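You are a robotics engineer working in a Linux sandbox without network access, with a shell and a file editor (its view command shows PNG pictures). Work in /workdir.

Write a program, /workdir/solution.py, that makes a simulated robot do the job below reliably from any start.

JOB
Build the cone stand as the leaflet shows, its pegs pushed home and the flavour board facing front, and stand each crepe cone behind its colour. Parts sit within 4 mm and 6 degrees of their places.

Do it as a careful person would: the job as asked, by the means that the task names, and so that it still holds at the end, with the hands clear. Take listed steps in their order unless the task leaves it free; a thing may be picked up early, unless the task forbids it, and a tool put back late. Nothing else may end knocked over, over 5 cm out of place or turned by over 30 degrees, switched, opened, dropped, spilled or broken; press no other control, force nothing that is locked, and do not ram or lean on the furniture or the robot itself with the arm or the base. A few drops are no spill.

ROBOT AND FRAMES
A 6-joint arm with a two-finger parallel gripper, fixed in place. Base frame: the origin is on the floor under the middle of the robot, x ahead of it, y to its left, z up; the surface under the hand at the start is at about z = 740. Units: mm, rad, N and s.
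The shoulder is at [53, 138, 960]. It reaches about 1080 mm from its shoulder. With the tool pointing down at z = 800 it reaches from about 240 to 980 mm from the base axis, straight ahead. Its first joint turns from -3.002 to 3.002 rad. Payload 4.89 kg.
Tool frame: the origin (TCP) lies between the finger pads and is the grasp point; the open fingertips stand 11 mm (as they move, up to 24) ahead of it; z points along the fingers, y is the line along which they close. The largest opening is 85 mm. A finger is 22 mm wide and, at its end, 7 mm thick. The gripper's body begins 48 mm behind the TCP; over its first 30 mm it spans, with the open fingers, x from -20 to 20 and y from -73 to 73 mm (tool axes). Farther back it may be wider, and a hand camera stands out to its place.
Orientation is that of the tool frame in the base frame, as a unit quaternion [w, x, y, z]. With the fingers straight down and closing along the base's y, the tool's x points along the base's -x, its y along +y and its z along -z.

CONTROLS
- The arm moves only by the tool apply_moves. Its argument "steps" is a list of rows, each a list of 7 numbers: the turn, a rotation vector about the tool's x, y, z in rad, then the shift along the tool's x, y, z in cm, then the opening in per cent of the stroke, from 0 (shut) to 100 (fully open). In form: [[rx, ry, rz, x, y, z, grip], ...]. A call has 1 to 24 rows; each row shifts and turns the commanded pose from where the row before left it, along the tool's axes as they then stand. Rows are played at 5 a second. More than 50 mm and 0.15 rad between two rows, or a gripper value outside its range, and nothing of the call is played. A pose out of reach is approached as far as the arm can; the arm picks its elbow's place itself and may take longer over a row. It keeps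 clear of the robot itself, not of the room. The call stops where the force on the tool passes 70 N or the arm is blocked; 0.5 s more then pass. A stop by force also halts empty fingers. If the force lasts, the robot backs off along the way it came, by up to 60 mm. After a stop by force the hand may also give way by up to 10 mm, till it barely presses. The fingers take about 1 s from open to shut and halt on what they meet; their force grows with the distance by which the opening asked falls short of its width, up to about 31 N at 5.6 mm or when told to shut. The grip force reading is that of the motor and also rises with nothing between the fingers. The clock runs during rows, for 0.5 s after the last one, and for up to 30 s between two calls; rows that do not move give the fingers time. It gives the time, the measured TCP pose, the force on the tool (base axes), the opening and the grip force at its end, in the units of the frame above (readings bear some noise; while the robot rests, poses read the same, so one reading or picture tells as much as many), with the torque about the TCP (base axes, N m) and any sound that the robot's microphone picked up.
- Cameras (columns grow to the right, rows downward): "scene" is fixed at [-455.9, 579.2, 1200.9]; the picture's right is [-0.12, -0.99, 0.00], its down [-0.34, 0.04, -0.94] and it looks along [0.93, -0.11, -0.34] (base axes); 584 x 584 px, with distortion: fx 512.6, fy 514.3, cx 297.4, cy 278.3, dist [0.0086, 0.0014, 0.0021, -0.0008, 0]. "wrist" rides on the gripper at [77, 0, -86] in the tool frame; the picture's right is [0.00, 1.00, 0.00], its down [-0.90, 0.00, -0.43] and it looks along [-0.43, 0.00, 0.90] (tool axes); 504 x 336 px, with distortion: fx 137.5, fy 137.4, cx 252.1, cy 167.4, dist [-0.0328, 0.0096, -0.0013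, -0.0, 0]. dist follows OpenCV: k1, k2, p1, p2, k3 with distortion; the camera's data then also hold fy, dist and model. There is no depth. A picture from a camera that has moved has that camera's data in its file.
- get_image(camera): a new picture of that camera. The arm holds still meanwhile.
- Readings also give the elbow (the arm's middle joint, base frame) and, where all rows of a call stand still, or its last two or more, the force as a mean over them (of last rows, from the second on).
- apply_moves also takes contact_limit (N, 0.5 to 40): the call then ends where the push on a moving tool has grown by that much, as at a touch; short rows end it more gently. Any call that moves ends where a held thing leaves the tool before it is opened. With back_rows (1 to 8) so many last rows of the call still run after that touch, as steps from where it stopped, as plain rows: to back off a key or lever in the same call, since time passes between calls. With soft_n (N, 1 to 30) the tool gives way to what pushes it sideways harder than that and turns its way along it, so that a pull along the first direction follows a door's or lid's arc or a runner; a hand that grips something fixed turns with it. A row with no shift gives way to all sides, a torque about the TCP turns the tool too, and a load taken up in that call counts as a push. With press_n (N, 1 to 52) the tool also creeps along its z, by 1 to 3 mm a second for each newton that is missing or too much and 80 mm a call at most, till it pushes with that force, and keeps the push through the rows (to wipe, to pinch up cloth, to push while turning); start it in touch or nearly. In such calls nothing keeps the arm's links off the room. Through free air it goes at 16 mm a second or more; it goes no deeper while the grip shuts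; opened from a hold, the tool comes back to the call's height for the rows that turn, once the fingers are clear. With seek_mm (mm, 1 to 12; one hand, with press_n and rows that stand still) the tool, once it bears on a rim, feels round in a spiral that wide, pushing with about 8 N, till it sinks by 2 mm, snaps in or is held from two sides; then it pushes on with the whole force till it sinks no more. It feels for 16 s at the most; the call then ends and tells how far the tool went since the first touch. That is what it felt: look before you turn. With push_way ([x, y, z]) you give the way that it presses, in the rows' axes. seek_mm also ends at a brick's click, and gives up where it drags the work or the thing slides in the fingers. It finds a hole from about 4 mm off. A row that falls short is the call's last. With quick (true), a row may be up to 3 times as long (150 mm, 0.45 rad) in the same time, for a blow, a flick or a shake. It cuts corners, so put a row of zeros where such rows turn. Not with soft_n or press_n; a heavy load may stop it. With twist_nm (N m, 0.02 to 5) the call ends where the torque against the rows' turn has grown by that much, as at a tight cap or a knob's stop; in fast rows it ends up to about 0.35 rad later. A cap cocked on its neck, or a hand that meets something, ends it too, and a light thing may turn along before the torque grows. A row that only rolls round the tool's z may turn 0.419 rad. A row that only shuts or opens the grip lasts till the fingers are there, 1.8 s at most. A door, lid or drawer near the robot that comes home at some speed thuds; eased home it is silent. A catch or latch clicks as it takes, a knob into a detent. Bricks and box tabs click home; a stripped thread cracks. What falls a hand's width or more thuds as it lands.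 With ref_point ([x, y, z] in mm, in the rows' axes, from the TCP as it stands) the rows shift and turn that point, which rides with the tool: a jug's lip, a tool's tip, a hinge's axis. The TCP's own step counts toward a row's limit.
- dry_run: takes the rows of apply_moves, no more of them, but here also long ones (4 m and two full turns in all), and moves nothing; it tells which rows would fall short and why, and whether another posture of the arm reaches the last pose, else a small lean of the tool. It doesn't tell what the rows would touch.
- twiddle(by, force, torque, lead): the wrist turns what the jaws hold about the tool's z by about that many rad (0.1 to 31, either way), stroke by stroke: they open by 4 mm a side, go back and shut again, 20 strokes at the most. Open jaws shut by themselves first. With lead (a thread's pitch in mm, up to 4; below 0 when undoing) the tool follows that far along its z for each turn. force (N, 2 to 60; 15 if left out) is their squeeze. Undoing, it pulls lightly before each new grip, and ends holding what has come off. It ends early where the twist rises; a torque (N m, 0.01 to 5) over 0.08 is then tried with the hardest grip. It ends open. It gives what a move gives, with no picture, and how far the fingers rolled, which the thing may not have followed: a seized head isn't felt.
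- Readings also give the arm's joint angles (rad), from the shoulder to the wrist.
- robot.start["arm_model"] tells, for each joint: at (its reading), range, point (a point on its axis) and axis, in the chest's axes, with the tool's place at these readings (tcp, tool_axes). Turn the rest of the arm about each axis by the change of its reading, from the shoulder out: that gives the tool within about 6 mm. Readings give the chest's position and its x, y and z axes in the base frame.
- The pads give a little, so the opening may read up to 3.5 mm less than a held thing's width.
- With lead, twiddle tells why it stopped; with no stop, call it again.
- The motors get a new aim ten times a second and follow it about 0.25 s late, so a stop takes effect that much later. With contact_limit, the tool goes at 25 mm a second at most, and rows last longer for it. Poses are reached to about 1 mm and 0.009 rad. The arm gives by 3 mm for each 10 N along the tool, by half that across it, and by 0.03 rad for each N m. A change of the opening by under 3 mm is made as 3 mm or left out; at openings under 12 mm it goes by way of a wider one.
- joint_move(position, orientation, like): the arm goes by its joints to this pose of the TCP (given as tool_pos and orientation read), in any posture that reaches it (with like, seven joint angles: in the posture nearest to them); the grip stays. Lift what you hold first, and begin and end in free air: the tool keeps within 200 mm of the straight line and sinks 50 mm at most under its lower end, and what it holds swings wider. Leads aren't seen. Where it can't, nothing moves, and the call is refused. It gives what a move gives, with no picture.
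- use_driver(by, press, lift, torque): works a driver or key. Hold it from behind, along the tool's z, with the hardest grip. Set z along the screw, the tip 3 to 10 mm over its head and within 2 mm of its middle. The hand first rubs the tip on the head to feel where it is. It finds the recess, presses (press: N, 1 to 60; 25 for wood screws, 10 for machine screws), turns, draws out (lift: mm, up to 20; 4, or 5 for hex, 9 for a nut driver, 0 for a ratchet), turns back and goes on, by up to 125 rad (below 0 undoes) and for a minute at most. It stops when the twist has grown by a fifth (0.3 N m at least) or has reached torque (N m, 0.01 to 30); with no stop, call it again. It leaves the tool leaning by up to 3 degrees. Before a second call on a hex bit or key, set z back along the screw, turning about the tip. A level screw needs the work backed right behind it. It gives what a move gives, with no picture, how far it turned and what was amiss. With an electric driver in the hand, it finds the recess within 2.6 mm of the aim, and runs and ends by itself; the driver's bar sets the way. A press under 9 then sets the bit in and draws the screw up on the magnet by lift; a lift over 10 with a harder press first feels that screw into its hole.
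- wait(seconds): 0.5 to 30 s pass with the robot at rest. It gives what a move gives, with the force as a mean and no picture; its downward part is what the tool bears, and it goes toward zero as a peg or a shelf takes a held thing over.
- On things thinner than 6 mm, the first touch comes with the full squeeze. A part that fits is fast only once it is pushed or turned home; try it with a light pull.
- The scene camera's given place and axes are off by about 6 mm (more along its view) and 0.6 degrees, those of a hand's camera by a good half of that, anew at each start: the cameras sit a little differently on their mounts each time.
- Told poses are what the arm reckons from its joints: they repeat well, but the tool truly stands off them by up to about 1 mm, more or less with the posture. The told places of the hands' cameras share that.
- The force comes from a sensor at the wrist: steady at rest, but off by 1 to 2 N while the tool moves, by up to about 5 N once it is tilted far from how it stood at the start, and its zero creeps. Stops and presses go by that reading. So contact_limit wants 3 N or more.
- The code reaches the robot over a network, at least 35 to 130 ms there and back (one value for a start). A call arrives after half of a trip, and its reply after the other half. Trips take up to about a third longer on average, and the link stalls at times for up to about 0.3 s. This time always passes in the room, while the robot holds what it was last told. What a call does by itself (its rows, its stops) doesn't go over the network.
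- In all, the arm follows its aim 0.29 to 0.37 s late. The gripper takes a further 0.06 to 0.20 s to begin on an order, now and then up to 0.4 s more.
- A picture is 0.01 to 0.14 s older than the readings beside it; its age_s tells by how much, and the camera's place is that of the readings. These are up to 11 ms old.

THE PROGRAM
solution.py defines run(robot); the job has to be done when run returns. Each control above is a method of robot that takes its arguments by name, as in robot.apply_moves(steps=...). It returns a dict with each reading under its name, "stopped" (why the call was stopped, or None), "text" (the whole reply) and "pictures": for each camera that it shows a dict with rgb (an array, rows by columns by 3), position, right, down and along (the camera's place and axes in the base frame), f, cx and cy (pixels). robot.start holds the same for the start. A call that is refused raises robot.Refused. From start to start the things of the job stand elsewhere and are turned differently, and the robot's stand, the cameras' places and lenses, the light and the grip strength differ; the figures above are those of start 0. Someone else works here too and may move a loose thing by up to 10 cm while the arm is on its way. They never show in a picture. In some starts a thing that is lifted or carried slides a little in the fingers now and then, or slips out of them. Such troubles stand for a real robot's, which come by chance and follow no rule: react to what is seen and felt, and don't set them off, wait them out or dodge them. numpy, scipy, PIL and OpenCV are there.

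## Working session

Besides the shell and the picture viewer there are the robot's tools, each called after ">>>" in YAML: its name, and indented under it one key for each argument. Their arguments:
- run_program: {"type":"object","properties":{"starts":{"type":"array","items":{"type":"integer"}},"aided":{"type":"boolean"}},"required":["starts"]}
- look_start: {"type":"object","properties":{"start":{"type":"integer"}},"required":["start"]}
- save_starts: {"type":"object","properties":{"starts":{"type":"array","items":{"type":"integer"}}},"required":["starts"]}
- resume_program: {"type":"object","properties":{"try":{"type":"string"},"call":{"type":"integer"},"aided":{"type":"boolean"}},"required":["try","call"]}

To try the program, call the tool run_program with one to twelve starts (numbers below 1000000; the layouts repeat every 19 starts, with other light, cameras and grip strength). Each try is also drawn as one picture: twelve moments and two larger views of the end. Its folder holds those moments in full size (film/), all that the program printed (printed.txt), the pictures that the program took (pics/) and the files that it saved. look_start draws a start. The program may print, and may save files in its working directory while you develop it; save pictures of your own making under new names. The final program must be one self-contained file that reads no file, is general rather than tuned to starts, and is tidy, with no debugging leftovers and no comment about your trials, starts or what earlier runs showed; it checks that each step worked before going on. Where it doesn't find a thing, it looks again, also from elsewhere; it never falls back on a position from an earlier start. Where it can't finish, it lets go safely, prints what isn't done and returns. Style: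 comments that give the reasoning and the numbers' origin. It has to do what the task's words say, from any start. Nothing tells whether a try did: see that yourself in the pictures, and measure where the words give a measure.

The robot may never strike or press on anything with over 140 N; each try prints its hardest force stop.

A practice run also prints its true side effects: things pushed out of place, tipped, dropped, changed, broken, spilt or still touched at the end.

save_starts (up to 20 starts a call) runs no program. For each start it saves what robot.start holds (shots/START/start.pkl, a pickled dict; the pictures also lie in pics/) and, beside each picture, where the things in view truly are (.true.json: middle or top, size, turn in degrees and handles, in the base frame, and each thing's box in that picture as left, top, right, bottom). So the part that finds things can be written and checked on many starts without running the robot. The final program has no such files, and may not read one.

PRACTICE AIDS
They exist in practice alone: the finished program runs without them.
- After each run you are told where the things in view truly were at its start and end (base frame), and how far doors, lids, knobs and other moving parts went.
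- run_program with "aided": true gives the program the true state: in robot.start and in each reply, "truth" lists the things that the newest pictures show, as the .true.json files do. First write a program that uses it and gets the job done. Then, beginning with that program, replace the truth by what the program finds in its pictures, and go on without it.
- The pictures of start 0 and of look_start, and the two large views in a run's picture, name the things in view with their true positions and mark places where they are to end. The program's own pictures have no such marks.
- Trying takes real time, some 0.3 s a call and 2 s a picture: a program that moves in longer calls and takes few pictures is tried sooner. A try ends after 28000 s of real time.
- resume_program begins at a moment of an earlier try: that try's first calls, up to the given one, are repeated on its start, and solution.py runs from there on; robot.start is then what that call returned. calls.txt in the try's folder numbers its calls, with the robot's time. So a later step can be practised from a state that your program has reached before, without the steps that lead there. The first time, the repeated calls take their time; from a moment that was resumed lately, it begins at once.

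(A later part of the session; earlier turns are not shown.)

```bash
cd /workdir && cat src/a_geometry.py src/c_arm.py
```

```text
"""Builds the cone stand in the leaflet's order and fills it with the crepe cones.

Every part is found by its colours in the hand camera and then measured by fitting the edges
of its shape. Each part is measured again just before it is gripped, in the fingers, and
after it is let go. All places of the stand are reckoned from the plinth, whose board groove
marks the front. Units: mm, rad, N. Poses are 4 x 4 matrices.
"""
import itertools

import cv2
import numpy as np
from scipy.ndimage import gaussian_filter1d
from scipy.optimize import linear_sum_assignment
from scipy.spatial import KDTree
from scipy.spatial.distance import cdist
from scipy.spatial.transform import Rotation

X, Y, UP = np.eye(3)


class Trouble(Exception):
    """A step has gone wrong in a way that calls for another attempt, or for stopping."""


class Dropped(Trouble):
    """The part has slipped out of the fingers."""


# ------------------------------------------------------------------------------------ poses

def pose(place=(0, 0, 0), turn=(0, 0, 0)):
    """The pose with this origin and this rotation vector."""
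    m = np.eye(4)
    m[:3, :3] = Rotation.from_rotvec(np.array(turn, float)).as_matrix()
    m[:3, 3] = place
    return m


def level(place, yaw=0.):
    return pose(place, (0, 0, yaw))


def inv(m):
    return np.linalg.inv(m)


def put(m, points):
    return np.asarray(points, float) @ m[:3, :3].T + m[:3, 3]


def shifted(m, by):
    """The pose moved along the base's axes."""
    return pose(by) @ m


def turn_of(m):
    return Rotation.from_matrix(m[:3, :3]).as_rotvec()


def yaw_of(m):
    return np.arctan2(m[1, 0], m[0, 0])


def lean_of(m):
    return np.arccos(np.clip(m[2, 2], -1, 1))


def wrap(angle):
    return (angle + np.pi) % (2 * np.pi) - np.pi


def heading(yaw):
    return np.array([np.cos(yaw), np.sin(yaw), 0.])


def norm(v, axis=None):
    return np.linalg.norm(v, axis=axis)


def turned(m, count):
    """The pose, turned about its own z in so many even steps."""
    return [m @ level(0, 2 * np.pi * i / count) for i in range(count)]


def blend(poses):
    """The mean of poses that lie close together."""
    return pose(np.mean([m[:3, 3] for m in poses], 0),
                Rotation.from_matrix([m[:3, :3] for m in poses]).mean().as_rotvec())


# ----------------------------------------------------------------------------------- shapes

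def oblong(x, y, length, width, cut=0.):
    """The outline of a rectangle round (x, y), with its corners cut off if asked."""
    a, b = length / 2, width / 2
    if cut:
        half = [(a - cut, -b), (a, cut - b), (a, b - cut), (a - cut, b)]
    else:
        half = [(a, -b), (a, b)]
    return np.vstack([half, -np.array(half)]) + (x, y)


def circle(x, y, radius, n=24):
    t = np.arange(n) * 2 * np.pi / n
    return np.c_[x + radius * np.cos(t), y + radius * np.sin(t)]


def spread(length, step):
    """Fractions along an edge, about a step apart and clear of its rounded ends."""
    n = max(1, int((length - 2) / step))
    return .5 + (np.arange(n) - (n - 1) / 2) * step / length


# Stands an outline drawn in (y, z) upright, with its thickness along x.
UPRIGHT = np.array([[0., 0, 1, 0], [1, 0, 0, 0], [0, 1, 0, 0], [0, 0, 0, 1]])


class Prism:
    """An outline with holes, drawn out from one height to another."""
    CELLS = 4  # per mm, in the raster that tells what is solid

    def __init__(self, loops, low, high, frame=np.eye(4), top_only=False):
        self.loops = [np.array(loop, float) for loop in loops]
        self.frame, self.top_only = frame, top_only
        self.low = np.r_[self.loops[0].min(0), low]
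        self.high = np.r_[self.loops[0].max(0), high]
        size = np.ceil((self.high - self.low)[:2] * self.CELLS).astype(int) + 2
        self.raster = np.zeros(size[::-1], np.uint8)
        for i, loop in enumerate(self.loops):
            corners = np.round((loop - self.low[:2]) * self.CELLS).astype(np.int32)
            cv2.fillPoly(self.raster, [corners], int(i == 0))

    def hides(self, points, eye):
        """Which of the points lie behind the prism as seen from the eye."""
        back = inv(self.frame)
        start = put(back, points)
        ray = put(back, eye) - start
        ray[abs(ray) < 1e-9] = 1e-9
        t0, t1 = (self.low - start) / ray, (self.high - start) / ray
        enter = np.maximum(np.minimum(t0, t1).max(1), 0)
        leave = np.minimum(np.maximum(t0, t1).min(1), 1)
        hit = enter < leave
        t = enter[hit, None] + (leave - enter)[hit, None] * np.linspace(.01, .99, 24)
        at = start[hit, None, :2] + t[..., None] * ray[hit, None, :2] - self.low[:2]
        cell = np.round(at * self.CELLS).astype(int)
        hit[hit] = self.raster[cell[..., 1], cell[..., 0]].any(1)
        return hit

    def edges(self, step):
        """Points on the edges, each with the edge's direction and a way out of the solid."""
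        rows = []
        low, high = self.low[2], self.high[2]
        for k, loop in enumerate(self.loops):
            side = np.roll(loop, -1, 0) - loop
            length = norm(side, 1)
            along = side / length[:, None]
            sense = np.sign(np.sum(loop[:, 0] * side[:, 1] - loop[:, 1] * side[:, 0]))
            out = (-sense if k else sense) * np.c_[along[:, 1], -along[:, 0]]
            for i, corner in enumerate(loop):
                for z, up in ((high, 1),) if self.top_only else ((high, 1), (low, -1)):
                    if length[i] > 2.5:
                        rows += [[*(corner + f * side[i]), z, *along[i], 0, *out[i], up]
                                 for f in spread(length[i], step)]
                # Short edges get their points closer, as they alone fix a plate seen edge-on.
                if k == 0 and not self.top_only and out[i] @ out[i - 1] < .8:
                    rows += [[*corner, low + f * (high - low), 0, 0, 1, *(out[i] + out[i - 1]), 0]
                             for f in spread(high - low, min(step, (high - low) / 12))]
        rows = np.array(rows).reshape(-1, 3, 3) @ self.frame[:3, :3].T
        rows[:, 0] += self.frame[:3, 3]
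        return rows

    def face(self):
        """Points 4 mm apart on the upper end face."""
        cells = np.argwhere(self.raster[::4 * self.CELLS, ::4 * self.CELLS])[:, ::-1]
        return put(self.frame, np.c_[4 * cells + self.low[:2], np.full(len(cells), self.high[2])])


class Shape:
    """A part made of prisms. Its origin is the middle of its underside."""
    rough = 1.

    def __init__(self, *prisms, step=3.):
        self.prisms = prisms
        if step:
            self.rows = np.vstack([p.edges(step) for p in prisms])
            self.skin = np.vstack([self.rows[:, 0]] + [p.face() for p in prisms])
            self.middle = (self.skin.min(0) + self.skin.max(0)) / 2

    def edges(self, eye):
        return self.rows

    def hides(self, points, eye):
        return np.any([p.hides(points, eye) for p in self.prisms], 0)


class ConeShape:
    """A crepe cone, with its origin at its tip. Its outline depends on where the eye is."""
    RIM, SLEEVE, TOP = 129., 104., 139.
    rough = 2.  # its rim waves by 2 mm, so edges are matched twice as loosely

    def __init__(self):
        self.skin = np.vstack([self.ring(z, 36, 0)[:, 0] for z in np.arange(self.RIM, 0, -8)]
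                              + [np.c_[circle(0, 0, r), np.full(24, z)]
                                 for r, z in ((19, self.RIM + 6), (8, self.TOP))])
        self.middle = self.TOP / 2 * UP

    def radius(self, z):
        return np.interp(z, [0, self.SLEEVE, self.RIM], [2, 23.8, 25.2])

    def ring(self, z, n, up):
        out = np.c_[circle(0, 0, 1, n), np.zeros(n)]
        return np.stack([out * self.radius(z) + z * UP, np.cross(UP, out), out + up * UP], 1)

    def edges(self, eye):
        rows = [self.ring(self.RIM, 48, 1), self.ring(self.SLEEVE, 36, 0)]
        slope = .21
        z = np.arange(4, self.RIM - 4, 3.)
        # The line of sight grazes the flank where the flank's normal is square to it.
        grazing = (self.radius(0) + slope * eye[2]) / max(norm(eye[:2]), 1e-6)
        if abs(grazing) < .9:
            for side in (-1, 1):
                out = heading(np.arctan2(eye[1], eye[0]) + side * np.arccos(grazing))
                at = self.radius(z)[:, None] * out + z[:, None] * UP
                rows.append(np.stack(np.broadcast_arrays(at, UP + slope * out, 2 * out), 1))
        return np.vstack(rows)

    def hides(self, points, eye):
        ray = eye - points
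        ray /= norm(ray, 1)[:, None]
        nearest = -(points[:, :2] * ray[:, :2]).sum(1) / ((ray[:, :2] ** 2).sum(1) + 1e-9)
        at_rim = (self.RIM - 1 - points[:, 2]) / np.where(abs(ray[:, 2]) < 1e-6, 1e-6, ray[:, 2])
        t = np.c_[at_rim, nearest[:, None] + np.linspace(-30, 30, 13)].clip(1, None)
        at = points[:, None] + t[..., None] * ray[:, None]
        inside = (at[..., 2] > 0) & (at[..., 2] < self.RIM)
        return (inside & (norm(at[..., :2], 2) < self.radius(at[..., 2]) - .3)).any(1)


# The kit's measures, from close pictures of its parts. In the plinth's frame x runs to the
# right and y to the back, as seen from the stand's front.
PLINTH_TOP = 26.
GROOVE_DEPTH = 18.
CHEEK_X, CHEEK_Y, BOARD_Y = 112., 10., -76.
TENON_Y, TENON_HEIGHT = 37., 30.
SHOULDERS = (92., 132.)  # front and back, over the cheek's foot
SHELF_THICK = 12.
HOLE_PITCH = 68.
PEG_HEAD = (2.5, 18.5)  # its span along the peg's x; the shank points to -x
BOARD_HEIGHT = 58.


def cheek_outline():
    """The stepped outline of a cheek and the two peg holes in its tenons."""
    outline, holes = [(-70, 0), (70, 0)], []
    for y, z in ((TENON_Y, SHOULDERS[1]), (-TENON_Y, SHOULDERS[0])):
        top = z + TENON_HEIGHT
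        outline += [(69.7 if y > 0 else 0, z), (y + 12.9, z), (y + 12.9, top - 3.2),
                    (y + 9.7, top), (y - 9.7, top), (y - 12.9, top - 3.2), (y - 12.9, z),
                    (0 if y > 0 else -69.7, z)]
        holes.append(oblong(y, z + 16.7, 11.5, 11.2))
    return [outline] + holes


PLINTH = Shape(Prism([oblong(0, 0, 280, 180), oblong(0, BOARD_Y, 180.9, 8.6)]
                     + [oblong(x, CHEEK_Y, 9.1, 139.9) for x in (-CHEEK_X, CHEEK_X)],
                     0, PLINTH_TOP, top_only=True), step=4.)
CHEEK = Shape(Prism(cheek_outline(), -4.3, 4.3, UPRIGHT), step=5.)
SHELF = Shape(Prism([oblong(0, 0, 290, 55.9, 3)]
                    + [oblong(x, 0, 10.2, 27.4) for x in (-CHEEK_X, CHEEK_X)]
                    + [circle(x, 0, 18.2) for x in (-HOLE_PITCH, 0, HOLE_PITCH)],
                    0, SHELF_THICK))
PEG = Shape(Prism([oblong(10.5, 0, 15.4, 15.2)], 0, 15.9),
            Prism([[(2.8, -4.9), (2.8, 4.9), (-13.5, 4.9), (-18, 2.6), (-18, -2.6), (-13.5, -4.9)]],
                  0, 7.2), step=1.5)
BOARD = Shape(Prism([oblong(0, 0, 180, 8)], 0, BOARD_HEIGHT))
CONE = ConeShape()
RACK = Shape(Prism([oblong(0, 0, 96, 160)], 0, 20))
HOLDER = Shape(Prism([oblong(0, 0, 120, 40)], 0, 20))
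TRAY = Shape(Prism([oblong(0, 0, 230, 150)], 0, 70))
LEAFLET = Shape(Prism([oblong(0, 150, 420, 300)], -2, 0, pose(turn=(1.06, 0, 0))), step=8.)


def lying(shape, about=X, angle=0.):
    """The pose of a part that is turned so, and rests on z = 0 with its middle over the origin."""
    at = pose(turn=angle * about)
    return shifted(at, (*-put(at, shape.middle)[:2], -put(at, shape.skin)[:, 2].min()))


QUARTER = np.pi / 2
RESTS = {  # the ways in which each kind of part stays on a table
    "cheek": [lying(CHEEK, Y, a) for a in (QUARTER, -QUARTER)],
    "shelf": [lying(SHELF)],
    "peg": [lying(PEG), lying(PEG, Y, QUARTER)]
    + [lying(PEG, X, a) for a in (QUARTER, -QUARTER, np.pi)],
    "board": [lying(BOARD)] + [lying(BOARD, about, a) for about in (X, Y)
                               for a in (QUARTER, -QUARTER)] + [lying(BOARD, X, np.pi)],
    "cone": [lying(CONE, Y, QUARTER - .2)]}


def tip_reach(opening):
    """How far the fingertips stand ahead of the TCP: they swing on links of 57.5 mm, which
    gives the stated 11 mm when open and 24 mm when shut."""
    return np.sqrt(57.5 ** 2 - (opening / 2 - 5.7) ** 2) - 33


def hand_shape(opening):
    """The gripper in the tool's frame, grown by about 2 mm, to mask it in pictures."""
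    half, tip = opening / 2, tip_reach(opening)
    prisms = [Prism([[(-45, -150), (45, -150), (45, -80), (22, -52), (-22, -52), (-45, -80)]],
                    -23, 23, UPRIGHT)]
    for side in (-1, 1):
        pad = [(half + 1, tip + 2), (half + 16, tip + 2), (half + 16, tip - 40),
               (half + 1, tip - 40)]
        links = [(half - 1, tip - 36), (half + 35, tip - 43), (75, -90), (0, -90), (3, -75)]
        prisms += [Prism([np.array(pad) * (side, 1)], -13, 13, UPRIGHT),
                   Prism([np.array(links) * (side, 1)], -21, 21, UPRIGHT)]
    return Shape(*prisms, step=None)


def hand_boxes(width, opening):
    """The room that the hand takes up between two openings, as boxes in the tool's frame that
    are mirrored in y: x from, x to, y from, y to, z from, z to."""
    inner, half, tip = width / 2, opening / 2, tip_reach(width)
    return np.array([(-11, 11, inner, half + 8, tip - 6, tip),  # fingertip
                     (-11.5, 11.5, inner, half + 14, tip - 38, tip - 6),  # finger
                     (-18, 18, half, half + 32, tip - 55, tip - 38),  # its links
                     (-18, 18, 0, min(half + 45, 73), tip - 70, tip - 55),
                     (-20, 20, 0, 73, -103, tip - 70),
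                     (-40, 40, 0, 40, -250, -103),  # body
                     (-58, -20, 0, 20, -122, -80),  # box on its back
                     (40, 104, 0, 16, -130, -84)])  # camera


def box_gaps(boxes, tool, points, floor):
    """How far each of the hand's boxes is from the points and from the floor's height."""
    low, high = boxes[:, ::2], boxes[:, 1::2]
    at = put(inv(tool), points)
    at = at[at[:, 2] < 35]
    at[:, 1] = abs(at[:, 1])
    beyond = np.maximum(low - at[:, None], at[:, None] - high)
    gaps = (norm(beyond.clip(0), 2) + beyond.max(2).clip(None, 0)).min(0, initial=99)
    rise = np.array([tool[2, 0], -abs(tool[2, 1]), tool[2, 2]])
    return np.minimum(gaps, tool[2, 3] + np.minimum(low * rise, high * rise).sum(1) - floor)


def hand_points(opening):
    """Points all through the hand, its corners among them, in the tool's frame."""
    half = np.array([point for box in hand_boxes(opening, opening) for point in itertools.product(
        *np.linspace(box[::2], box[1::2], 3).T)])
    return np.vstack([half, half * (1, -1, 1)])


class Thing:
    """A part with the pose at which it was last seen, and how deep it stands in a holder."""

    def __init__(self, name, shape, at, sunk=0.):
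        self.name, self.shape, self.at, self.sunk = name, shape, at, sunk
        self.known = True  # false while its pose is only a guess
        self.colour = None  # of a cone; of the board, its three colours from left to right
        self.step = None  # of the leaflet, once it is built in

    @property
    def place(self):
        return self.at[:3, 3]

    @property
    def middle(self):
        return put(self.at, self.shape.middle)

    @property
    def skin(self):
        return put(self.at, self.shape.skin)

    def copy(self, at=None):
        return Thing(self.name, self.shape, self.at if at is None else at, self.sunk)

    def alike(self, at=None):
        """The poses in which it looks and serves the same as in this one."""
        at = self.at if at is None else at
        return turned(at, {"shelf": 2, "cone": 24}.get(self.name, 1))

    def offset(self, at):
        """How far it is shifted and turned from a pose."""
        shift = self.middle - put(at, self.shape.middle)
        if self.name == "cone":
            return shift, lean_of(inv(at) @ self.at)
        return shift, min(norm(turn_of(inv(at) @ m)) for m in self.alike())


# -------------------------------------------------------------------------------------- arm

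DOWN = pose(turn=(0, np.pi, 0))


def down(place, yaw, tilt=0.):
    """The tool pointing down, with the camera on the side opposite to the heading yaw. A tilt
    about the closing line swings the fingers toward that heading."""
    return level(place, yaw) @ DOWN @ pose(turn=(0, -tilt, 0))


class Arm:
    """Moves the tool to poses of the base frame, and takes the hand camera's pictures."""
    ROLL_LIMIT = 3.02  # the last joint turns 3.054 rad either way
    BEND = .3  # rad that the elbow keeps from straight, where the arm gets slow and soft
    FOLDED = 230.  # the wrist comes no nearer to the shoulder than this
    GIRTH = 62.  # radius of a ball round each housing of the wrist

    def __init__(self, robot):
        self.robot, self.mount = robot, Mount()
        self.reading = robot.start
        self.aim = self.at
        self.opening = 85.
        self.least_width = -np.inf  # if the fingers are closer than this, their part is gone
        self.random = np.random.default_rng(0)  # so that a repeated look is from elsewhere
        model = robot.start["arm_model"]
        points, axes = np.array(model["point"]), np.array(model["axis"])

        def between(a, b, axis):
            return norm(np.cross(b - a, axis))

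        self.root = points[0] + robot.start["chest position"]
        self.offset = (points[5] - points[0]) @ axes[1]
        self.span = np.cos(self.BEND / 2) * (between(points[1], points[3], axes[1])
                                             + between(points[3], points[4], axes[1]))
        self.wrist = abs((points[6] - points[5]) @ axes[5])
        self.hand = between(points[5], np.array(model["tcp"]), axes[5])

    @property
    def at(self):
        return tool_pose(self.reading)

    @property
    def width(self):
        return self.reading["width"]

    @property
    def force(self):
        return np.array(self.reading["contact_force"])

    @property
    def torque(self):
        return np.array(self.reading["torque"])

    def posture(self, tool):
        """For a tool pose: the first joint's angle, the last one's, the reach to spare, and the
        middles of the wrist's housings and of the forearm's end."""
        centre = tool[:3, 3] - self.hand * tool[:3, 2] - self.root
        swing = (np.arctan2(centre[1], centre[0])
                 - np.arcsin(min(self.offset / norm(centre[:2]), 1)))
        side = heading(swing + np.pi / 2)
        out = np.cross(tool[:3, 2], side)
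        out /= norm(out)
        roll = np.arctan2(out @ tool[:3, 1], -out @ tool[:3, 0])
        end = centre - self.offset * side - self.wrist * out
        links = [centre, centre - self.wrist * out, end, end + 80 * (UP - heading(swing))]
        return swing, roll, self.span - norm(end), self.root + links

    def can_reach(self, tool):
        _, roll, spare, _ = self.posture(tool)
        return 0 < spare < self.span - self.FOLDED and abs(roll) < self.ROLL_LIMIT

    def pulled_in(self, tool):
        """The pose, drawn toward the robot as far as is needed to reach it."""
        inward = (self.root - tool[:3, 3]) * (1, 1, 0)
        for _ in range(200):
            if self.posture(tool)[2] > 0:
                break
            tool = shifted(tool, 3 * inward / norm(inward))
        return tool

    def split(self, tool):
        """The tool's heading, counted the way the last joint can go, and its tilt."""
        lean = Rotation.align_vectors(tool[:3, 2], -UP)[0].as_matrix()
        upright = lean.T @ tool[:3, :3]
        swing, roll = self.posture(tool)[:2]
        yaw = swing - roll + wrap(np.arctan2(-upright[1, 0], -upright[0, 0]) - swing + roll)
        return yaw, Rotation.from_matrix(upright.T @ tool[:3, :3]).as_rotvec()

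    def way(self, goal, step):
        """Poses along the straight way to the goal. Long ways start and end at half speed."""
        (yaw, tilt), (end_yaw, end_tilt) = self.split(self.aim), self.split(goal)
        line = goal[:3, 3] - self.aim[:3, 3]
        n = int(max(norm(line) / step, np.hypot(end_yaw - yaw, norm(end_tilt - tilt)) / .13)) + 1
        shares = np.r_[0, .5, np.ones(n - 1), .5] if step > 20 else np.r_[0, np.ones(n)]
        return [down(self.aim[:3, 3] + f * line, yaw + f * (end_yaw - yaw))
                @ pose(turn=tilt + f * (end_tilt - tilt)) for f in np.cumsum(shares) / n]

    def play(self, rows, **options):
        grip = float(np.clip(self.opening / .85, 0, 100))
        for i in range(0, len(rows), 24):
            steps = [[*map(float, row), grip] for row in rows[i:i + 24]]
            try:
                self.reading = self.robot.apply_moves(steps=steps, **options)
            except self.robot.Refused as refusal:
                self.aim = self.at
                raise Trouble(f"a move was refused ({refusal})") from refusal
            gone = "left the tool" in (self.reading["stopped"] or "") or self.width < self.least_width
            if gone or self.reading["stopped"]:
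                self.aim = self.at  # after a stop the robot goes on from where it stands
                if gone:
                    raise Dropped("the part slipped out of the fingers")
                return False
        return True

    def go(self, goal, step=40., rest=0, **options):
        """Moves straight to the goal, step mm a row. Tells whether it got there unstopped."""
        way = self.way(goal, step)
        changes = [inv(last) @ at for last, at in zip(way, way[1:])] + [np.eye(4)] * rest
        there = self.play([[*turn_of(c), *c[:3, 3] / 10] for c in changes], **options)
        miss = inv(goal) @ self.at
        if not there or norm(miss[:3, 3]) > 8 or norm(turn_of(miss)) > .04:
            self.aim = self.at
            return False
        # Rows are relative, so the reckoned aim is drawn toward the readings lest it drift;
        # only by a part, as a single reading may lie 0.5 mm or 0.0045 rad off the aim.
        free = norm(miss[:3, 3]) < 1.5 or not options
        self.aim = goal @ pose(.3 * free * miss[:3, 3], .3 * free * turn_of(miss))
        return True

    def move(self, goal, **options):
        if not self.go(goal, **options):
            raise Trouble(f"a move was cut short ({self.reading['stopped']})")

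    def by(self, motion, **options):
        """Moves the tool from where it stands by a motion given in the base frame."""
        self.aim = self.at
        return self.go(motion @ self.aim, **options)

    def centre(self, point, target):
        """Brings a point that rides on the tool to within 0.2 mm of the plumb line through the
        target. Steps under 1 mm are not followed, so each correction is made as a small hop."""
        for _ in range(5):
            miss = target - put(self.at, point)
            if norm(miss[:2]) < .2 and abs(miss[2]) < 1:
                break
            hop = np.array([miss + 4 * UP, 0 * UP, -4 * UP, 0 * UP]) @ self.at[:3, :3] / 10
            self.play(np.c_[0 * hop, hop])
        self.aim = self.at

    def grip(self, opening):
        self.opening = opening
        self.play([np.zeros(6)])
        return self.width

    def look(self):
        picture = self.robot.get_image(camera="wrist")["pictures"]["wrist"]
        return View(picture, self.reading, self.mount)
```

```bash
cd /workdir && cat src/b_vision.py
```

```text
# --------------------------------------------------------------------------------- pictures

def tool_pose(reading):
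    w, x, y, z = reading["orientation"]
    return pose(reading["tool_pos"], Rotation.from_quat([x, y, z, w]).as_rotvec())


class Mount:
    """Where the hand camera sits on the tool: as told, and the error of that."""

    def __init__(self):
        self.samples = []
        self.told = np.eye(4)
        self.error = np.eye(4)
        self.green = (-.3, -.3, 4.5)  # the table's colour, till a picture has shown it

    def learn(self, tool, camera):
        # The tool's orientation is read to three decimals only, so several are averaged.
        if len(self.samples) < 12:
            self.samples.append(inv(tool) @ camera)
            self.told = blend(self.samples)


class View:
    """One picture of the hand camera with all that is needed to project into it."""
    hands = {}

    def __init__(self, picture, reading, mount):
        self.rgb = np.asarray(picture["rgb"], np.float32)
        self.mount = mount
        axes = np.array([picture["right"], picture["down"], picture["along"]], float).T
        self.told = pose(picture["position"], Rotation.from_matrix(axes).as_rotvec())
        mount.learn(tool_pose(reading), self.told)
        self.focus = np.array([picture["f"], picture.get("fy", picture["f"])])
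        # The told centre counts from the picture's corner, indices from a pixel's middle.
        self.centre = np.array([picture["cx"], picture["cy"]]) - .5
        self.dist = np.array(picture.get("dist", np.zeros(5)), float)
        opening = int(round(np.clip(reading["width"], 0, 85)))
        if opening not in View.hands:
            View.hands[opening] = hand_shape(opening)
        self.hand = View.hands[opening]
        self.layers = None

    @property
    def camera(self):
        return self.told @ self.mount.error

    @property
    def tool(self):
        return self.told @ inv(self.mount.told)

    @property
    def eye(self):
        return self.camera[:3, 3]

    def pixels(self, points, camera=None):
        """Projects base-frame points; those behind or far beside the lens land outside."""
        local = put(inv(self.camera if camera is None else camera), points)
        depth = np.maximum(local[..., 2], 1e-3)
        x, y = (local[..., 0] / depth).clip(-4, 4), (local[..., 1] / depth).clip(-4, 4)
        k1, k2, p1, p2, k3 = self.dist
        r2 = x * x + y * y
        gain = 1 + r2 * (k1 + r2 * (k2 + r2 * k3))
        bent = np.stack([x * gain + 2 * p1 * x * y + p2 * (r2 + 2 * x * x),
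                         y * gain + p1 * (r2 + 2 * y * y) + 2 * p2 * x * y], -1)
        return np.where(local[..., 2:] > 10, bent * self.focus + self.centre, -99.)

    def shows(self, points, things=(), margin=6):
        """Which points are in the picture and hidden neither by the hand nor by the things."""
        uv = self.pixels(points)
        size = np.array(self.rgb.shape[1::-1])
        seen = ((uv > margin) & (uv < size - margin)).all(1)
        for shape, at in [(self.hand, self.tool)] + [(t.shape, t.at) for t in things]:
            if seen.any():
                back = inv(at)
                seen[seen] = ~shape.hides(put(back, points[seen]), put(back, self.eye))
        return seen

    def colours(self):
        """Maps of how well each pixel fits each material, and of where the hand is not.

        Colours are log ratios taken against the green table in the same picture, which
        cancels the exposure and the colour cast."""
        if self.layers is None:
            log = np.log(cv2.GaussianBlur(self.rgb, (0, 0), .6) + 4)
            red, blue, light = log[..., 0] - log[..., 1], log[..., 2] - log[..., 1], log[..., 1]
            table = (red < -.08) & (blue < -.1) & (light > np.percentile(light, 90) - 1.2)
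            if table.sum() > 1500:
                self.mount.green = [np.median(c[table]) for c in (red, blue, light)]
            red, blue, light = (c - g for c, g in zip((red, blue, light), self.mount.green))

            def over(value, low, high):
                return np.clip((value - low) / (high - low), 0, 1)

            # Where the red channel is at its limit, lit wood looks paler than it is.
            glare = over(log[..., 0], np.log(235), np.log(255))
            wood = (over(red + .15 * glare, .22, .34) * over(red, .9, .7)
                    * over(blue - .07 * glare, .03, -.05))
            self.layers = {
                "free": self.unhidden(),
                "green": (over(red + .15 * glare, .24, .14) * over(blue, .25, .15)
                          * over(light, -1.6, -1.1)),
                "wood": wood * over(light, -1.5, -1),
                "pale": wood * over(light, -.15, .15),
                "walnut": (over(red, .28, .37) * over(blue, -.16, -.06) * over(light, .25, .05)
                           * over(light, -1.3, -.9)),
                "white": (over(red, .08, .16) * over(red, .42, .34) * over(blue, -.06, .04)
                          * over(blue, .4, .3) * over(light, -.1, .3)),
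                "blue": over(blue - red, .25, .5) * over(blue, .15, .35),
                "tint": np.dstack([red, blue, light])}
        return self.layers

    def rays(self):
        """The lines of sight of every fourth pixel, in the base frame."""
        rows, columns = self.rgb.shape[:2]
        grid = np.stack(np.meshgrid(np.arange(1.5, columns, 4), np.arange(1.5, rows, 4)), -1)
        flat = (grid - self.centre) / self.focus
        r2 = (flat ** 2).sum(2, keepdims=True)
        flat /= 1 + r2 * (self.dist[0] + r2 * self.dist[1])
        return np.dstack([flat, np.ones_like(r2)]) @ self.camera[:3, :3].T

    def widened(self, coarse):
        """A mask over the rays, shrunk by one of them and brought to the picture's size."""
        return cv2.resize(cv2.erode(coarse.astype(np.float32), np.ones((3, 3))),
                          self.rgb.shape[1::-1])

    def unhidden(self):
        far = put(inv(self.tool), self.eye + 300 * self.rays())
        hidden = self.hand.hides(far.reshape(-1, 3), put(inv(self.tool), self.eye))
        return self.widened(~hidden.reshape(far.shape[:2]))

    def sample(self, layer, points):
        uv = self.pixels(points).astype(np.float32)
        if uv.ndim == 2:
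            return self.sample(layer, np.asarray(points)[None])[0]
        return cv2.remap(self.colours()[layer], uv[..., 0], uv[..., 1], cv2.INTER_LINEAR)

    def edges_near(self, points, directions, reach):
        """For points on a shape's edges: the picture's best edge within reach (pixels) of
        each, the normal along which it was sought, and how much it can be trusted."""
        uv = self.pixels(points)
        along = self.pixels(points + .5 * directions) - uv
        along /= norm(along, 1)[:, None] + 1e-9
        normal = np.c_[-along[:, 1], along[:, 0]]
        steps = np.arange(-reach - 2, reach + 2.01, .25)
        strip = (uv[:, None, None] + steps[:, None, None] * normal[:, None, None]
                 + np.array([-1., 0, 1])[:, None] * along[:, None, None])
        strip = strip.reshape(len(uv), -1, 2).astype(np.float32)
        profile = cv2.remap(self.rgb, strip[..., 0], strip[..., 1], cv2.INTER_CUBIC)
        profile = profile.reshape(len(uv), len(steps), 3, 3).mean(2)
        slope = 4 * norm(gaussian_filter1d(profile, 1.8, axis=1, order=1), 2)
        peak = np.zeros_like(slope)
        peak[:, 1:-1] = (slope[:, 1:-1] >= slope[:, :-2]) & (slope[:, 1:-1] > slope[:, 2:])
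        # Near edges are preferred, lest a strong neighbour take the place of a weak one.
        merit = (peak * (abs(steps) <= reach) * np.minimum(slope, 45)
                 * np.exp(-.5 * (steps / (.6 * reach)) ** 2))
        i, k = np.arange(len(uv)), merit.argmax(1).clip(1, len(steps) - 2)
        left, mid, right = slope[i, k - 1], slope[i, k], slope[i, k + 1]
        between = (.5 * (left - right) / np.minimum(left - 2 * mid + right, -1e-6)).clip(-1, 1)
        # The grain makes slopes of about 4 grey levels a pixel.
        trust = np.where(merit.max(1) > 0, ((mid - 4) / 18).clip(0, 1), 0)
        return uv + (steps[k] + .25 * between)[:, None] * normal, normal, trust


# ---------------------------------------------------------------------------- fitting edges

# How far each kind of fit may move a pose: mm along, then rad about, the thing's own axes.
ON_TABLE, ANY_WAY = (8, 8, 0, 0, 0, .15), (6, 6, 6, .1, .1, .1)
COARSE = (5, 4, 3, 2, 1.5, 1.5)  # pixels within which edges are sought, round by round


def match(view, thing, others, reach):
    """The thing's visible edge points in its own frame, and what the picture shows there."""
    rows = thing.shape.edges(put(inv(thing.at), view.eye))
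    rows = rows[rows[:, 0, 2] >= thing.sunk - .01]
    seen = view.shows(put(thing.at, rows[:, 0] + .45 * rows[:, 2]),
                      [thing] + [t for t in others if t is not thing])
    rows = rows[seen]
    if not len(rows):
        return None
    found = view.edges_near(put(thing.at, rows[:, 0]), rows[:, 1] @ thing.at[:3, :3].T,
                            max(reach, 1.5 * thing.shape.rough))
    return (rows[:, 0], *found)


def solve(misses, trust, start, leeway, reach):
    """One robust Gauss-Newton step for misses(x), held toward x = 0 by the leeway."""
    leeway = np.asarray(leeway, float)
    free = np.flatnonzero(leeway)
    miss = misses(start)
    slopes = np.stack([(misses(start + 1e-4 * np.eye(len(start))[i]) - miss) / 1e-4
                       for i in free], 1)
    pull = leeway[free] ** -2
    step = np.zeros(len(free))
    for _ in range(8):
        weight = trust / (1 + ((miss + slopes @ step) / (.25 * reach)) ** 2)
        step = np.linalg.solve(slopes.T @ (slopes * weight[:, None]) + np.diag(pull),
                               -slopes.T @ (weight * miss) - pull * start[free])
    result = start.copy()
    result[free] += step
    return result


def agreement(group, views, others=()):
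    """The share of the things' visible edge points that have an edge within 0.7 pixel."""
    hits = []
    for view, thing in itertools.product(views, group):
        found = match(view, thing, [*group, *others], 1.5)
        if found:
            points, uv, normal, trust = found
            miss = ((view.pixels(put(thing.at, points)) - uv) * normal).sum(1)
            hits.append((abs(miss) < .7 * thing.shape.rough) & (trust > .15))
    return float(np.concatenate(hits).mean()) if sum(map(len, hits)) > 15 else 0.


def fit(group, views, others=(), leeway=ON_TABLE, reaches=COARSE, frame=None):
    """Moves a group of things as one till their edges lie on the pictures', and returns the
    agreement. The leeway counts along the frame's axes, by default the first thing's."""
    frame = group[0].at if frame is None else frame
    seats = [inv(frame) @ thing.at for thing in group]
    x = np.zeros(6)
    for reach in reaches:
        found = [(view, seat, match(view, thing, [*group, *others], reach))
                 for view in views for thing, seat in zip(group, seats)]
        found = [(view, put(seat, f[0]), *f[1:]) for view, seat, f in found if f]
        if not found:
            return 0.

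        def misses(x):
            at = frame @ pose(x[:3], x[3:])
            return np.concatenate([((view.pixels(put(at, points)) - uv) * normal).sum(1)
                                   for view, points, uv, normal, _ in found])

        x = solve(misses, np.concatenate([f[4] for f in found]), x, leeway,
                  reach * group[0].shape.rough)
        for thing, seat in zip(group, seats):
            thing.at = frame @ pose(x[:3], x[3:]) @ seat
    return agreement(group, views, others)


def calibrate(mount, views, things, others):
    """Finds the camera's true mount and the table's height from flat things that were seen
    with the hand turned and tilted in several ways. Returns the change of that height."""
    error, starts = mount.error, [t.at for t in things]
    # The mount is told to about 4 mm and 0.007 rad, the table's height to a few mm.
    leeway = [5] * 3 + [.01] * 3 + [3] + [10, 10, .1] * len(things)

    def unpack(x):
        return (error @ pose(x[:3], x[3:6]),
                [at @ level((dx, dy, x[6]), turn)
                 for at, (dx, dy, turn) in zip(starts, x[7:].reshape(-1, 3))])

    x = np.zeros(len(leeway))
    for reach in (7, 7, 6, 5, 4, 3, 2, 1.5, 1.5):
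        found = [(view, i, match(view, thing, others, reach))
                 for view in views for i, thing in enumerate(things)]
        found = [(view, i, *f) for view, i, f in found if f]

        def misses(x):
            trial, ats = unpack(x)
            return np.concatenate([
                ((view.pixels(put(ats[i], points), view.told @ trial) - uv) * normal).sum(1)
                for view, i, points, uv, normal, _ in found])

        x = solve(misses, np.concatenate([f[5] for f in found]), x, leeway, reach)
        mount.error, ats = unpack(x)
        for thing, at in zip(things, ats):
            thing.at = at
    return x[6]


# ------------------------------------------------------------------------ finding by colour

def patch(length, width, x=0., y=0.):
    return [oblong(x, y, length, width)]


def border(length, width, gap, depth, x=0., y=0.):
    return [oblong(x, y, length + 2 * (gap + depth), width + 2 * (gap + depth)),
            oblong(x, y, length + 2 * gap, width + 2 * gap)]


def ring(inner, outer):
    return [circle(0, 0, outer), circle(0, 0, inner)]


def cheek_signs():
    signs = [(z, "wood", .5, patch(6, 130)) for z in (40, 75)]
    for z, y, length in ((SHOULDERS[0], -60, 18), (SHOULDERS[0], -12, 20), (122, -TENON_Y, 20),
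                         (SHOULDERS[1], 12, 20), (SHOULDERS[1], 60, 18), (162, TENON_Y, 20)):
        signs += [(z, "pale", .25, patch(6, length, 0, y)),
                  (z, "pale", -.25, [oblong(0, y, 26, length), oblong(0, y, 14, length)])]
    return signs


class Kind:
    """How a kind of part is known from above. Each sign is a height over the part's foot, a
    material, a weight and the area in which that material is wanted (or, below 0, not)."""

    def __init__(self, name, shape, foot, sunk, cell, turns, symmetry, apart, least, signs):
        self.name, self.shape, self.foot, self.sunk, self.cell = name, shape, foot, sunk, cell
        self.yaws = np.arange(turns) * 2 * np.pi / symmetry / turns
        self.apart, self.least, self.signs = apart, least, signs
        self.radius = max(norm(s[3][0], 1).max() for s in signs)


SHELF_HOLES = [circle(x, 0, 17) for x in (-HOLE_PITCH, 0, HOLE_PITCH)]
KINDS = {kind.name: kind for kind in (
    Kind("plinth", PLINTH, 0, 0, 4, 60, 2, 150, .4,
         [(PLINTH_TOP, "walnut", 1, patch(276, 176)),
          (PLINTH_TOP, "walnut", -.7, border(280, 180, 4, 14))]),
    Kind("shelf", SHELF, 0, 0, 3, 90, 2, 50, .5,
         [(SHELF_THICK, "pale", 1, patch(286, 52) + SHELF_HOLES),
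          (SHELF_THICK, "pale", -.6, border(290, 56, 2, 10))]
         + [(SHELF_THICK, "pale", -.2, [circle(x, 0, 13)]) for x in (-HOLE_PITCH, 0, HOLE_PITCH)]),
    Kind("cheek", CHEEK, 4, 17, 2, 120, 1, 30, 1., cheek_signs()),
    Kind("board", BOARD, 4, 17, 2, 90, 2, 100, .35,
         [(BOARD_HEIGHT, "white", 1, patch(176, 6)),
          (BOARD_HEIGHT, "white", -.6, patch(176, 14, 0, 18)),
          (BOARD_HEIGHT, "white", -.6, patch(176, 14, 0, -18)),
          (BOARD_HEIGHT, "white", -.3, border(180, 8, 3, 12)),
          (25, "green", -1, patch(170, 5))]),
    Kind("peg", PEG, 0, 0, 1.5, 36, 1, 30, .7,
         [(15, "blue", .5, patch(14, 14, 10.5)), (7, "blue", .5, patch(17, 7, -8)),
          (10, "green", .5, border(37, 16, 10, 8)), (10, "white", -1, border(37, 16, 10, 8)),
          (7, "blue", -.6, [oblong(-11, 0, 20, 22), oblong(-9.5, 0, 17, 12)]),
          (10, "blue", -1, border(37, 16, 8, 12))]),
    Kind("leaflet", LEAFLET, 0, 0, 8, 60, 1, 200, .3,
         [(z, "green", -.5, patch(410, 20, 0, z * .56)) for z in (20, 70)]
         + [(z, "white", .5, patch(410, 20, 0, z * .56)) for z in (20, 70, 150)]
         + [(20, "green", .3, patch(24, 24, x, 11)) for x in (-228, 228)]
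         + [(0, "white", -.6, patch(410, 16, 0, -14))]),
    Kind("cone", CONE, 4.5, 70, 2, 1, 1, 45, .9,
         [(CONE.TOP - 6, "white", .7, [circle(0, 0, 8)]), (CONE.RIM, "wood", 1, ring(21, 25)),
          (CONE.RIM, "white", -.7, ring(20, 25)), (CONE.RIM, "wood", -.3, ring(29, 35)),
          (CONE.RIM - 30, "green", -1, [circle(0, 0, 18)])]))}


def find(kind, views, floor, centre, radius, count, yaws=None):
    """The best-looking places for a kind of part that stands on the height floor, within a
    square round centre: a list of (score, thing), the best first."""
    cell = kind.cell
    half = int((radius + kind.radius) / cell) + 1
    axis = np.arange(-half, half + 1) * cell
    grid = np.stack(np.meshgrid(centre[0] + axis, centre[1] + axis, [0.]), -1)[:, :, 0]
    n = cv2.getOptimalDFTSize(len(axis))
    size = int(kind.radius / cell) + 2
    layers = {}
    for z, material in {sign[:2] for sign in kind.signs}:
        points = grid + (floor + kind.foot + z) * UP
        total, weights = 0., 1e-3
        for view in views:
            # Steep views count most: in them things hide each other least.
            ray = view.eye - points
            weight = view.sample("free", points) * (ray[..., 2] / norm(ray, 2)).clip(0) ** 6
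            total, weights = total + weight * view.sample(material, points), weights + weight
        layers[z, material] = np.fft.rfft2((total / weights).astype(np.float32), (n, n))
    best = np.full((n, n), -9, np.float32)
    best_yaw = np.zeros((n, n), np.float32)
    for yaw in kind.yaws if yaws is None else yaws:
        masks = {key: np.zeros((2 * size + 1,) * 2, np.float32) for key in layers}
        for z, material, weight, loops in kind.signs:
            mask = np.zeros((2 * size + 1,) * 2, np.uint8)
            # The mask is drawn mirrored, as a product of spectra is a convolution.
            corners = [(size - loop @ level(0, yaw)[:2, :2].T / cell) * 16 for loop in loops]
            cv2.fillPoly(mask, [c.round().astype(np.int32) for c in corners], 255, cv2.LINE_AA, 4)
            masks[z, material] += weight * mask.astype(np.float32) / mask.sum()
        spectrum = sum(layers[key] * np.fft.rfft2(masks[key], (n, n)) for key in layers)
        score = np.roll(np.fft.irfft2(spectrum, (n, n)), (-size, -size), (0, 1))
        best_yaw[score > best] = yaw
        best = np.maximum(best, score)
    best = best[:len(axis), :len(axis)]
    best[abs(grid[..., :2] - centre[:2]).max(2) > radius] = -9
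    found = []
    while len(found) < count and best.max() > kind.least:
        i = np.unravel_index(best.argmax(), best.shape)
        at = level(grid[i] + (floor + kind.foot) * UP, float(best_yaw[i]))
        found.append((float(best[i]), Thing(kind.name, kind.shape, at, kind.sunk)))
        best[norm(grid - grid[i], 2) < kind.apart] = -9
    return found


# --------------------------------------------------------------------- finding fallen parts

class Ground:
    """A map of the table that tells where nothing stands but parts of the job."""
    CELL, HALF = 5., 300

    def __init__(self, views, height, parts):
        self.height = height
        axis = (np.arange(2 * self.HALF) - self.HALF + .5) * self.CELL
        self.grid = np.stack(np.meshgrid(axis, axis, [height], indexing="ij"), -1)[:, :, 0]
        green = np.max([v.sample("green", self.grid) * v.sample("free", self.grid)
                        for v in views], 0)
        self.bare = cv2.morphologyEx(np.uint8(green > .5) | self.covered(parts, 5),
                                     cv2.MORPH_OPEN, np.ones((3, 3)))

    def cells(self, points):
        cells = (points[..., :2] / self.CELL + self.HALF).clip(0, 2 * self.HALF - 1).astype(int)
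        return cells[..., 0], cells[..., 1]

    def covered(self, things, margin):
        mask = np.zeros(self.grid.shape[:2], np.uint8)
        for thing in things:
            cv2.fillConvexPoly(mask, cv2.convexHull(np.int32(self.cells(thing.skin)).T[:, ::-1]
                                                    .copy()), 1)
        return cv2.dilate(mask, np.ones((margin, margin)))

    def room(self, things):
        """For each cell, its distance from the table's edge and from all that stands on it."""
        free = self.bare * (1 - self.covered(things, 1))
        return self.CELL * cv2.distanceTransform(free, cv2.DIST_L2, 5)


MATERIALS = {"plinth": "walnut", "cheek": "wood", "shelf": "wood", "peg": "blue",
             "rack": "wood", "holder": "wood", "tray": "white"}


def novelty(view, name, things, ground):
    """For each pixel, how likely a part of this kind lies along its ray: 1 where the bare table
    should be seen and isn't, 0 where it is seen, and a half where nothing can be told."""
    layers, rays = view.colours(), view.rays()
    reach = (view.eye[2] - ground.height) / (-rays[..., 2:]).clip(.05)
    likely = .5 + .5 * view.widened(ground.bare[ground.cells(view.eye + reach * rays)])
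    for thing in sorted(things, key=lambda t: t.middle[2]):
        uv = view.pixels(thing.skin)
        uv = uv[uv[:, 0] != -99]
        if len(uv):
            mask = cv2.fillConvexPoly(np.zeros(likely.shape, np.uint8),
                                      cv2.convexHull(np.int32(uv.round())), 1)
            mask = cv2.dilate(mask, np.ones((3, 3))) > 0
            # On a known thing, only a colour other than its own is news.
            own = layers[MATERIALS[thing.name]][mask] if thing.name in MATERIALS else 1
            likely[mask] = .9 - .4 * own
    fits = .5 + .5 * layers[MATERIALS[name]] if name in MATERIALS else 1
    likely = (1 - layers["green"]) * (.5 + (likely - .5) * (2 * fits - 1))
    return np.float32(.5 + (likely - .5) * layers["free"])


def seek(thing, views, things, ground, centre, radius):
    """Poses of any kind in which the part fills space that all views show to be taken by
    something new: a list of (score, pose), the best first. Guesses that start from each way
    of lying, and from tumbled poses, are improved by random steps that get ever smaller."""
    shape, random = thing.shape, np.random.default_rng(0)
    size = np.ptp(shape.skin, axis=0).max()
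    cell = radius / 70
    axis = np.arange(-radius, radius, cell)
    heights = ground.height + np.arange(0, min(centre[2] - ground.height + radius, 240), cell)
    grid = np.stack(np.meshgrid(centre[0] + axis, centre[1] + axis, heights, indexing="ij"), -1)
    seen = []
    for view in views:
        uv = np.float32(view.pixels(grid.reshape(len(axis), -1, 3)))
        seen.append(cv2.remap(novelty(view, thing.name, things, ground), uv[..., 0], uv[..., 1],
                              cv2.INTER_LINEAR, borderValue=.5).reshape(grid.shape[:3]))
    # Views that tell nothing about a cell are left out of its mean.
    weights = abs(np.array(seen) - .5) + .05
    taken = np.pad(((weights * seen).sum(0) / weights.sum(0) + np.min(seen, 0).clip(0, .5) * 2
                    * np.mean(seen, 0)) / 2, 1)
    corner = grid[0, 0, 0] - cell
    points = shape.skin[random.choice(len(shape.skin), 150)] - shape.middle

    def score(turns, places):
        at = np.einsum("...ij,nj->...ni", turns, points) + places[..., None, :]
        index = np.round((at - corner) / cell).clip(0, np.array(taken.shape) - 1).astype(int)
        return taken[index[..., 0], index[..., 1], index[..., 2]].mean(-1)

    rests = [level(0, yaw) @ rest for rest in RESTS[thing.name] + [np.eye(4)]
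             for yaw in np.arange(8) * np.pi / 4]
    turns = np.array([m[:3, :3] for m in rests] + list(Rotation.random(32, random).as_matrix()))
    odds = np.exp(16 * taken[1:-1, 1:-1, 1:-1].astype(float)).ravel()
    places = grid.reshape(-1, 3)[random.choice(len(odds), (len(turns), 150), p=odds / odds.sum())]
    each = np.arange(len(turns))
    places = places[each, score(turns[:, None], places).argmax(1)]
    for stride in np.geomspace(.25, .015, 40):
        steps = stride * random.normal(size=(len(turns), 30, 6)) * (np.arange(30) > 0)[:, None]
        steps *= random.random(steps.shape) < .5
        tried = (Rotation.from_rotvec(steps[..., :3].reshape(-1, 3)).as_matrix()
                 .reshape(len(turns), -1, 3, 3) @ turns[:, None],
                 places[:, None] + steps[..., 3:] * size / 2)
        scores = score(*tried)
        turns, places = (t[each, scores.argmax(1)] for t in tried)
    found = []
    for i in np.argsort(-scores.max(1)):
        at = pose(places[i], Rotation.from_matrix(turns[i]).as_rotvec()) @ pose(-shape.middle)
        offsets = [thing.copy(at).offset(other) for _, other in found]
        if all(norm(shift) > size / 10 or turn > .3 for shift, turn in offsets):
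            found.append((float(scores[i].max()), at))
    return found
```

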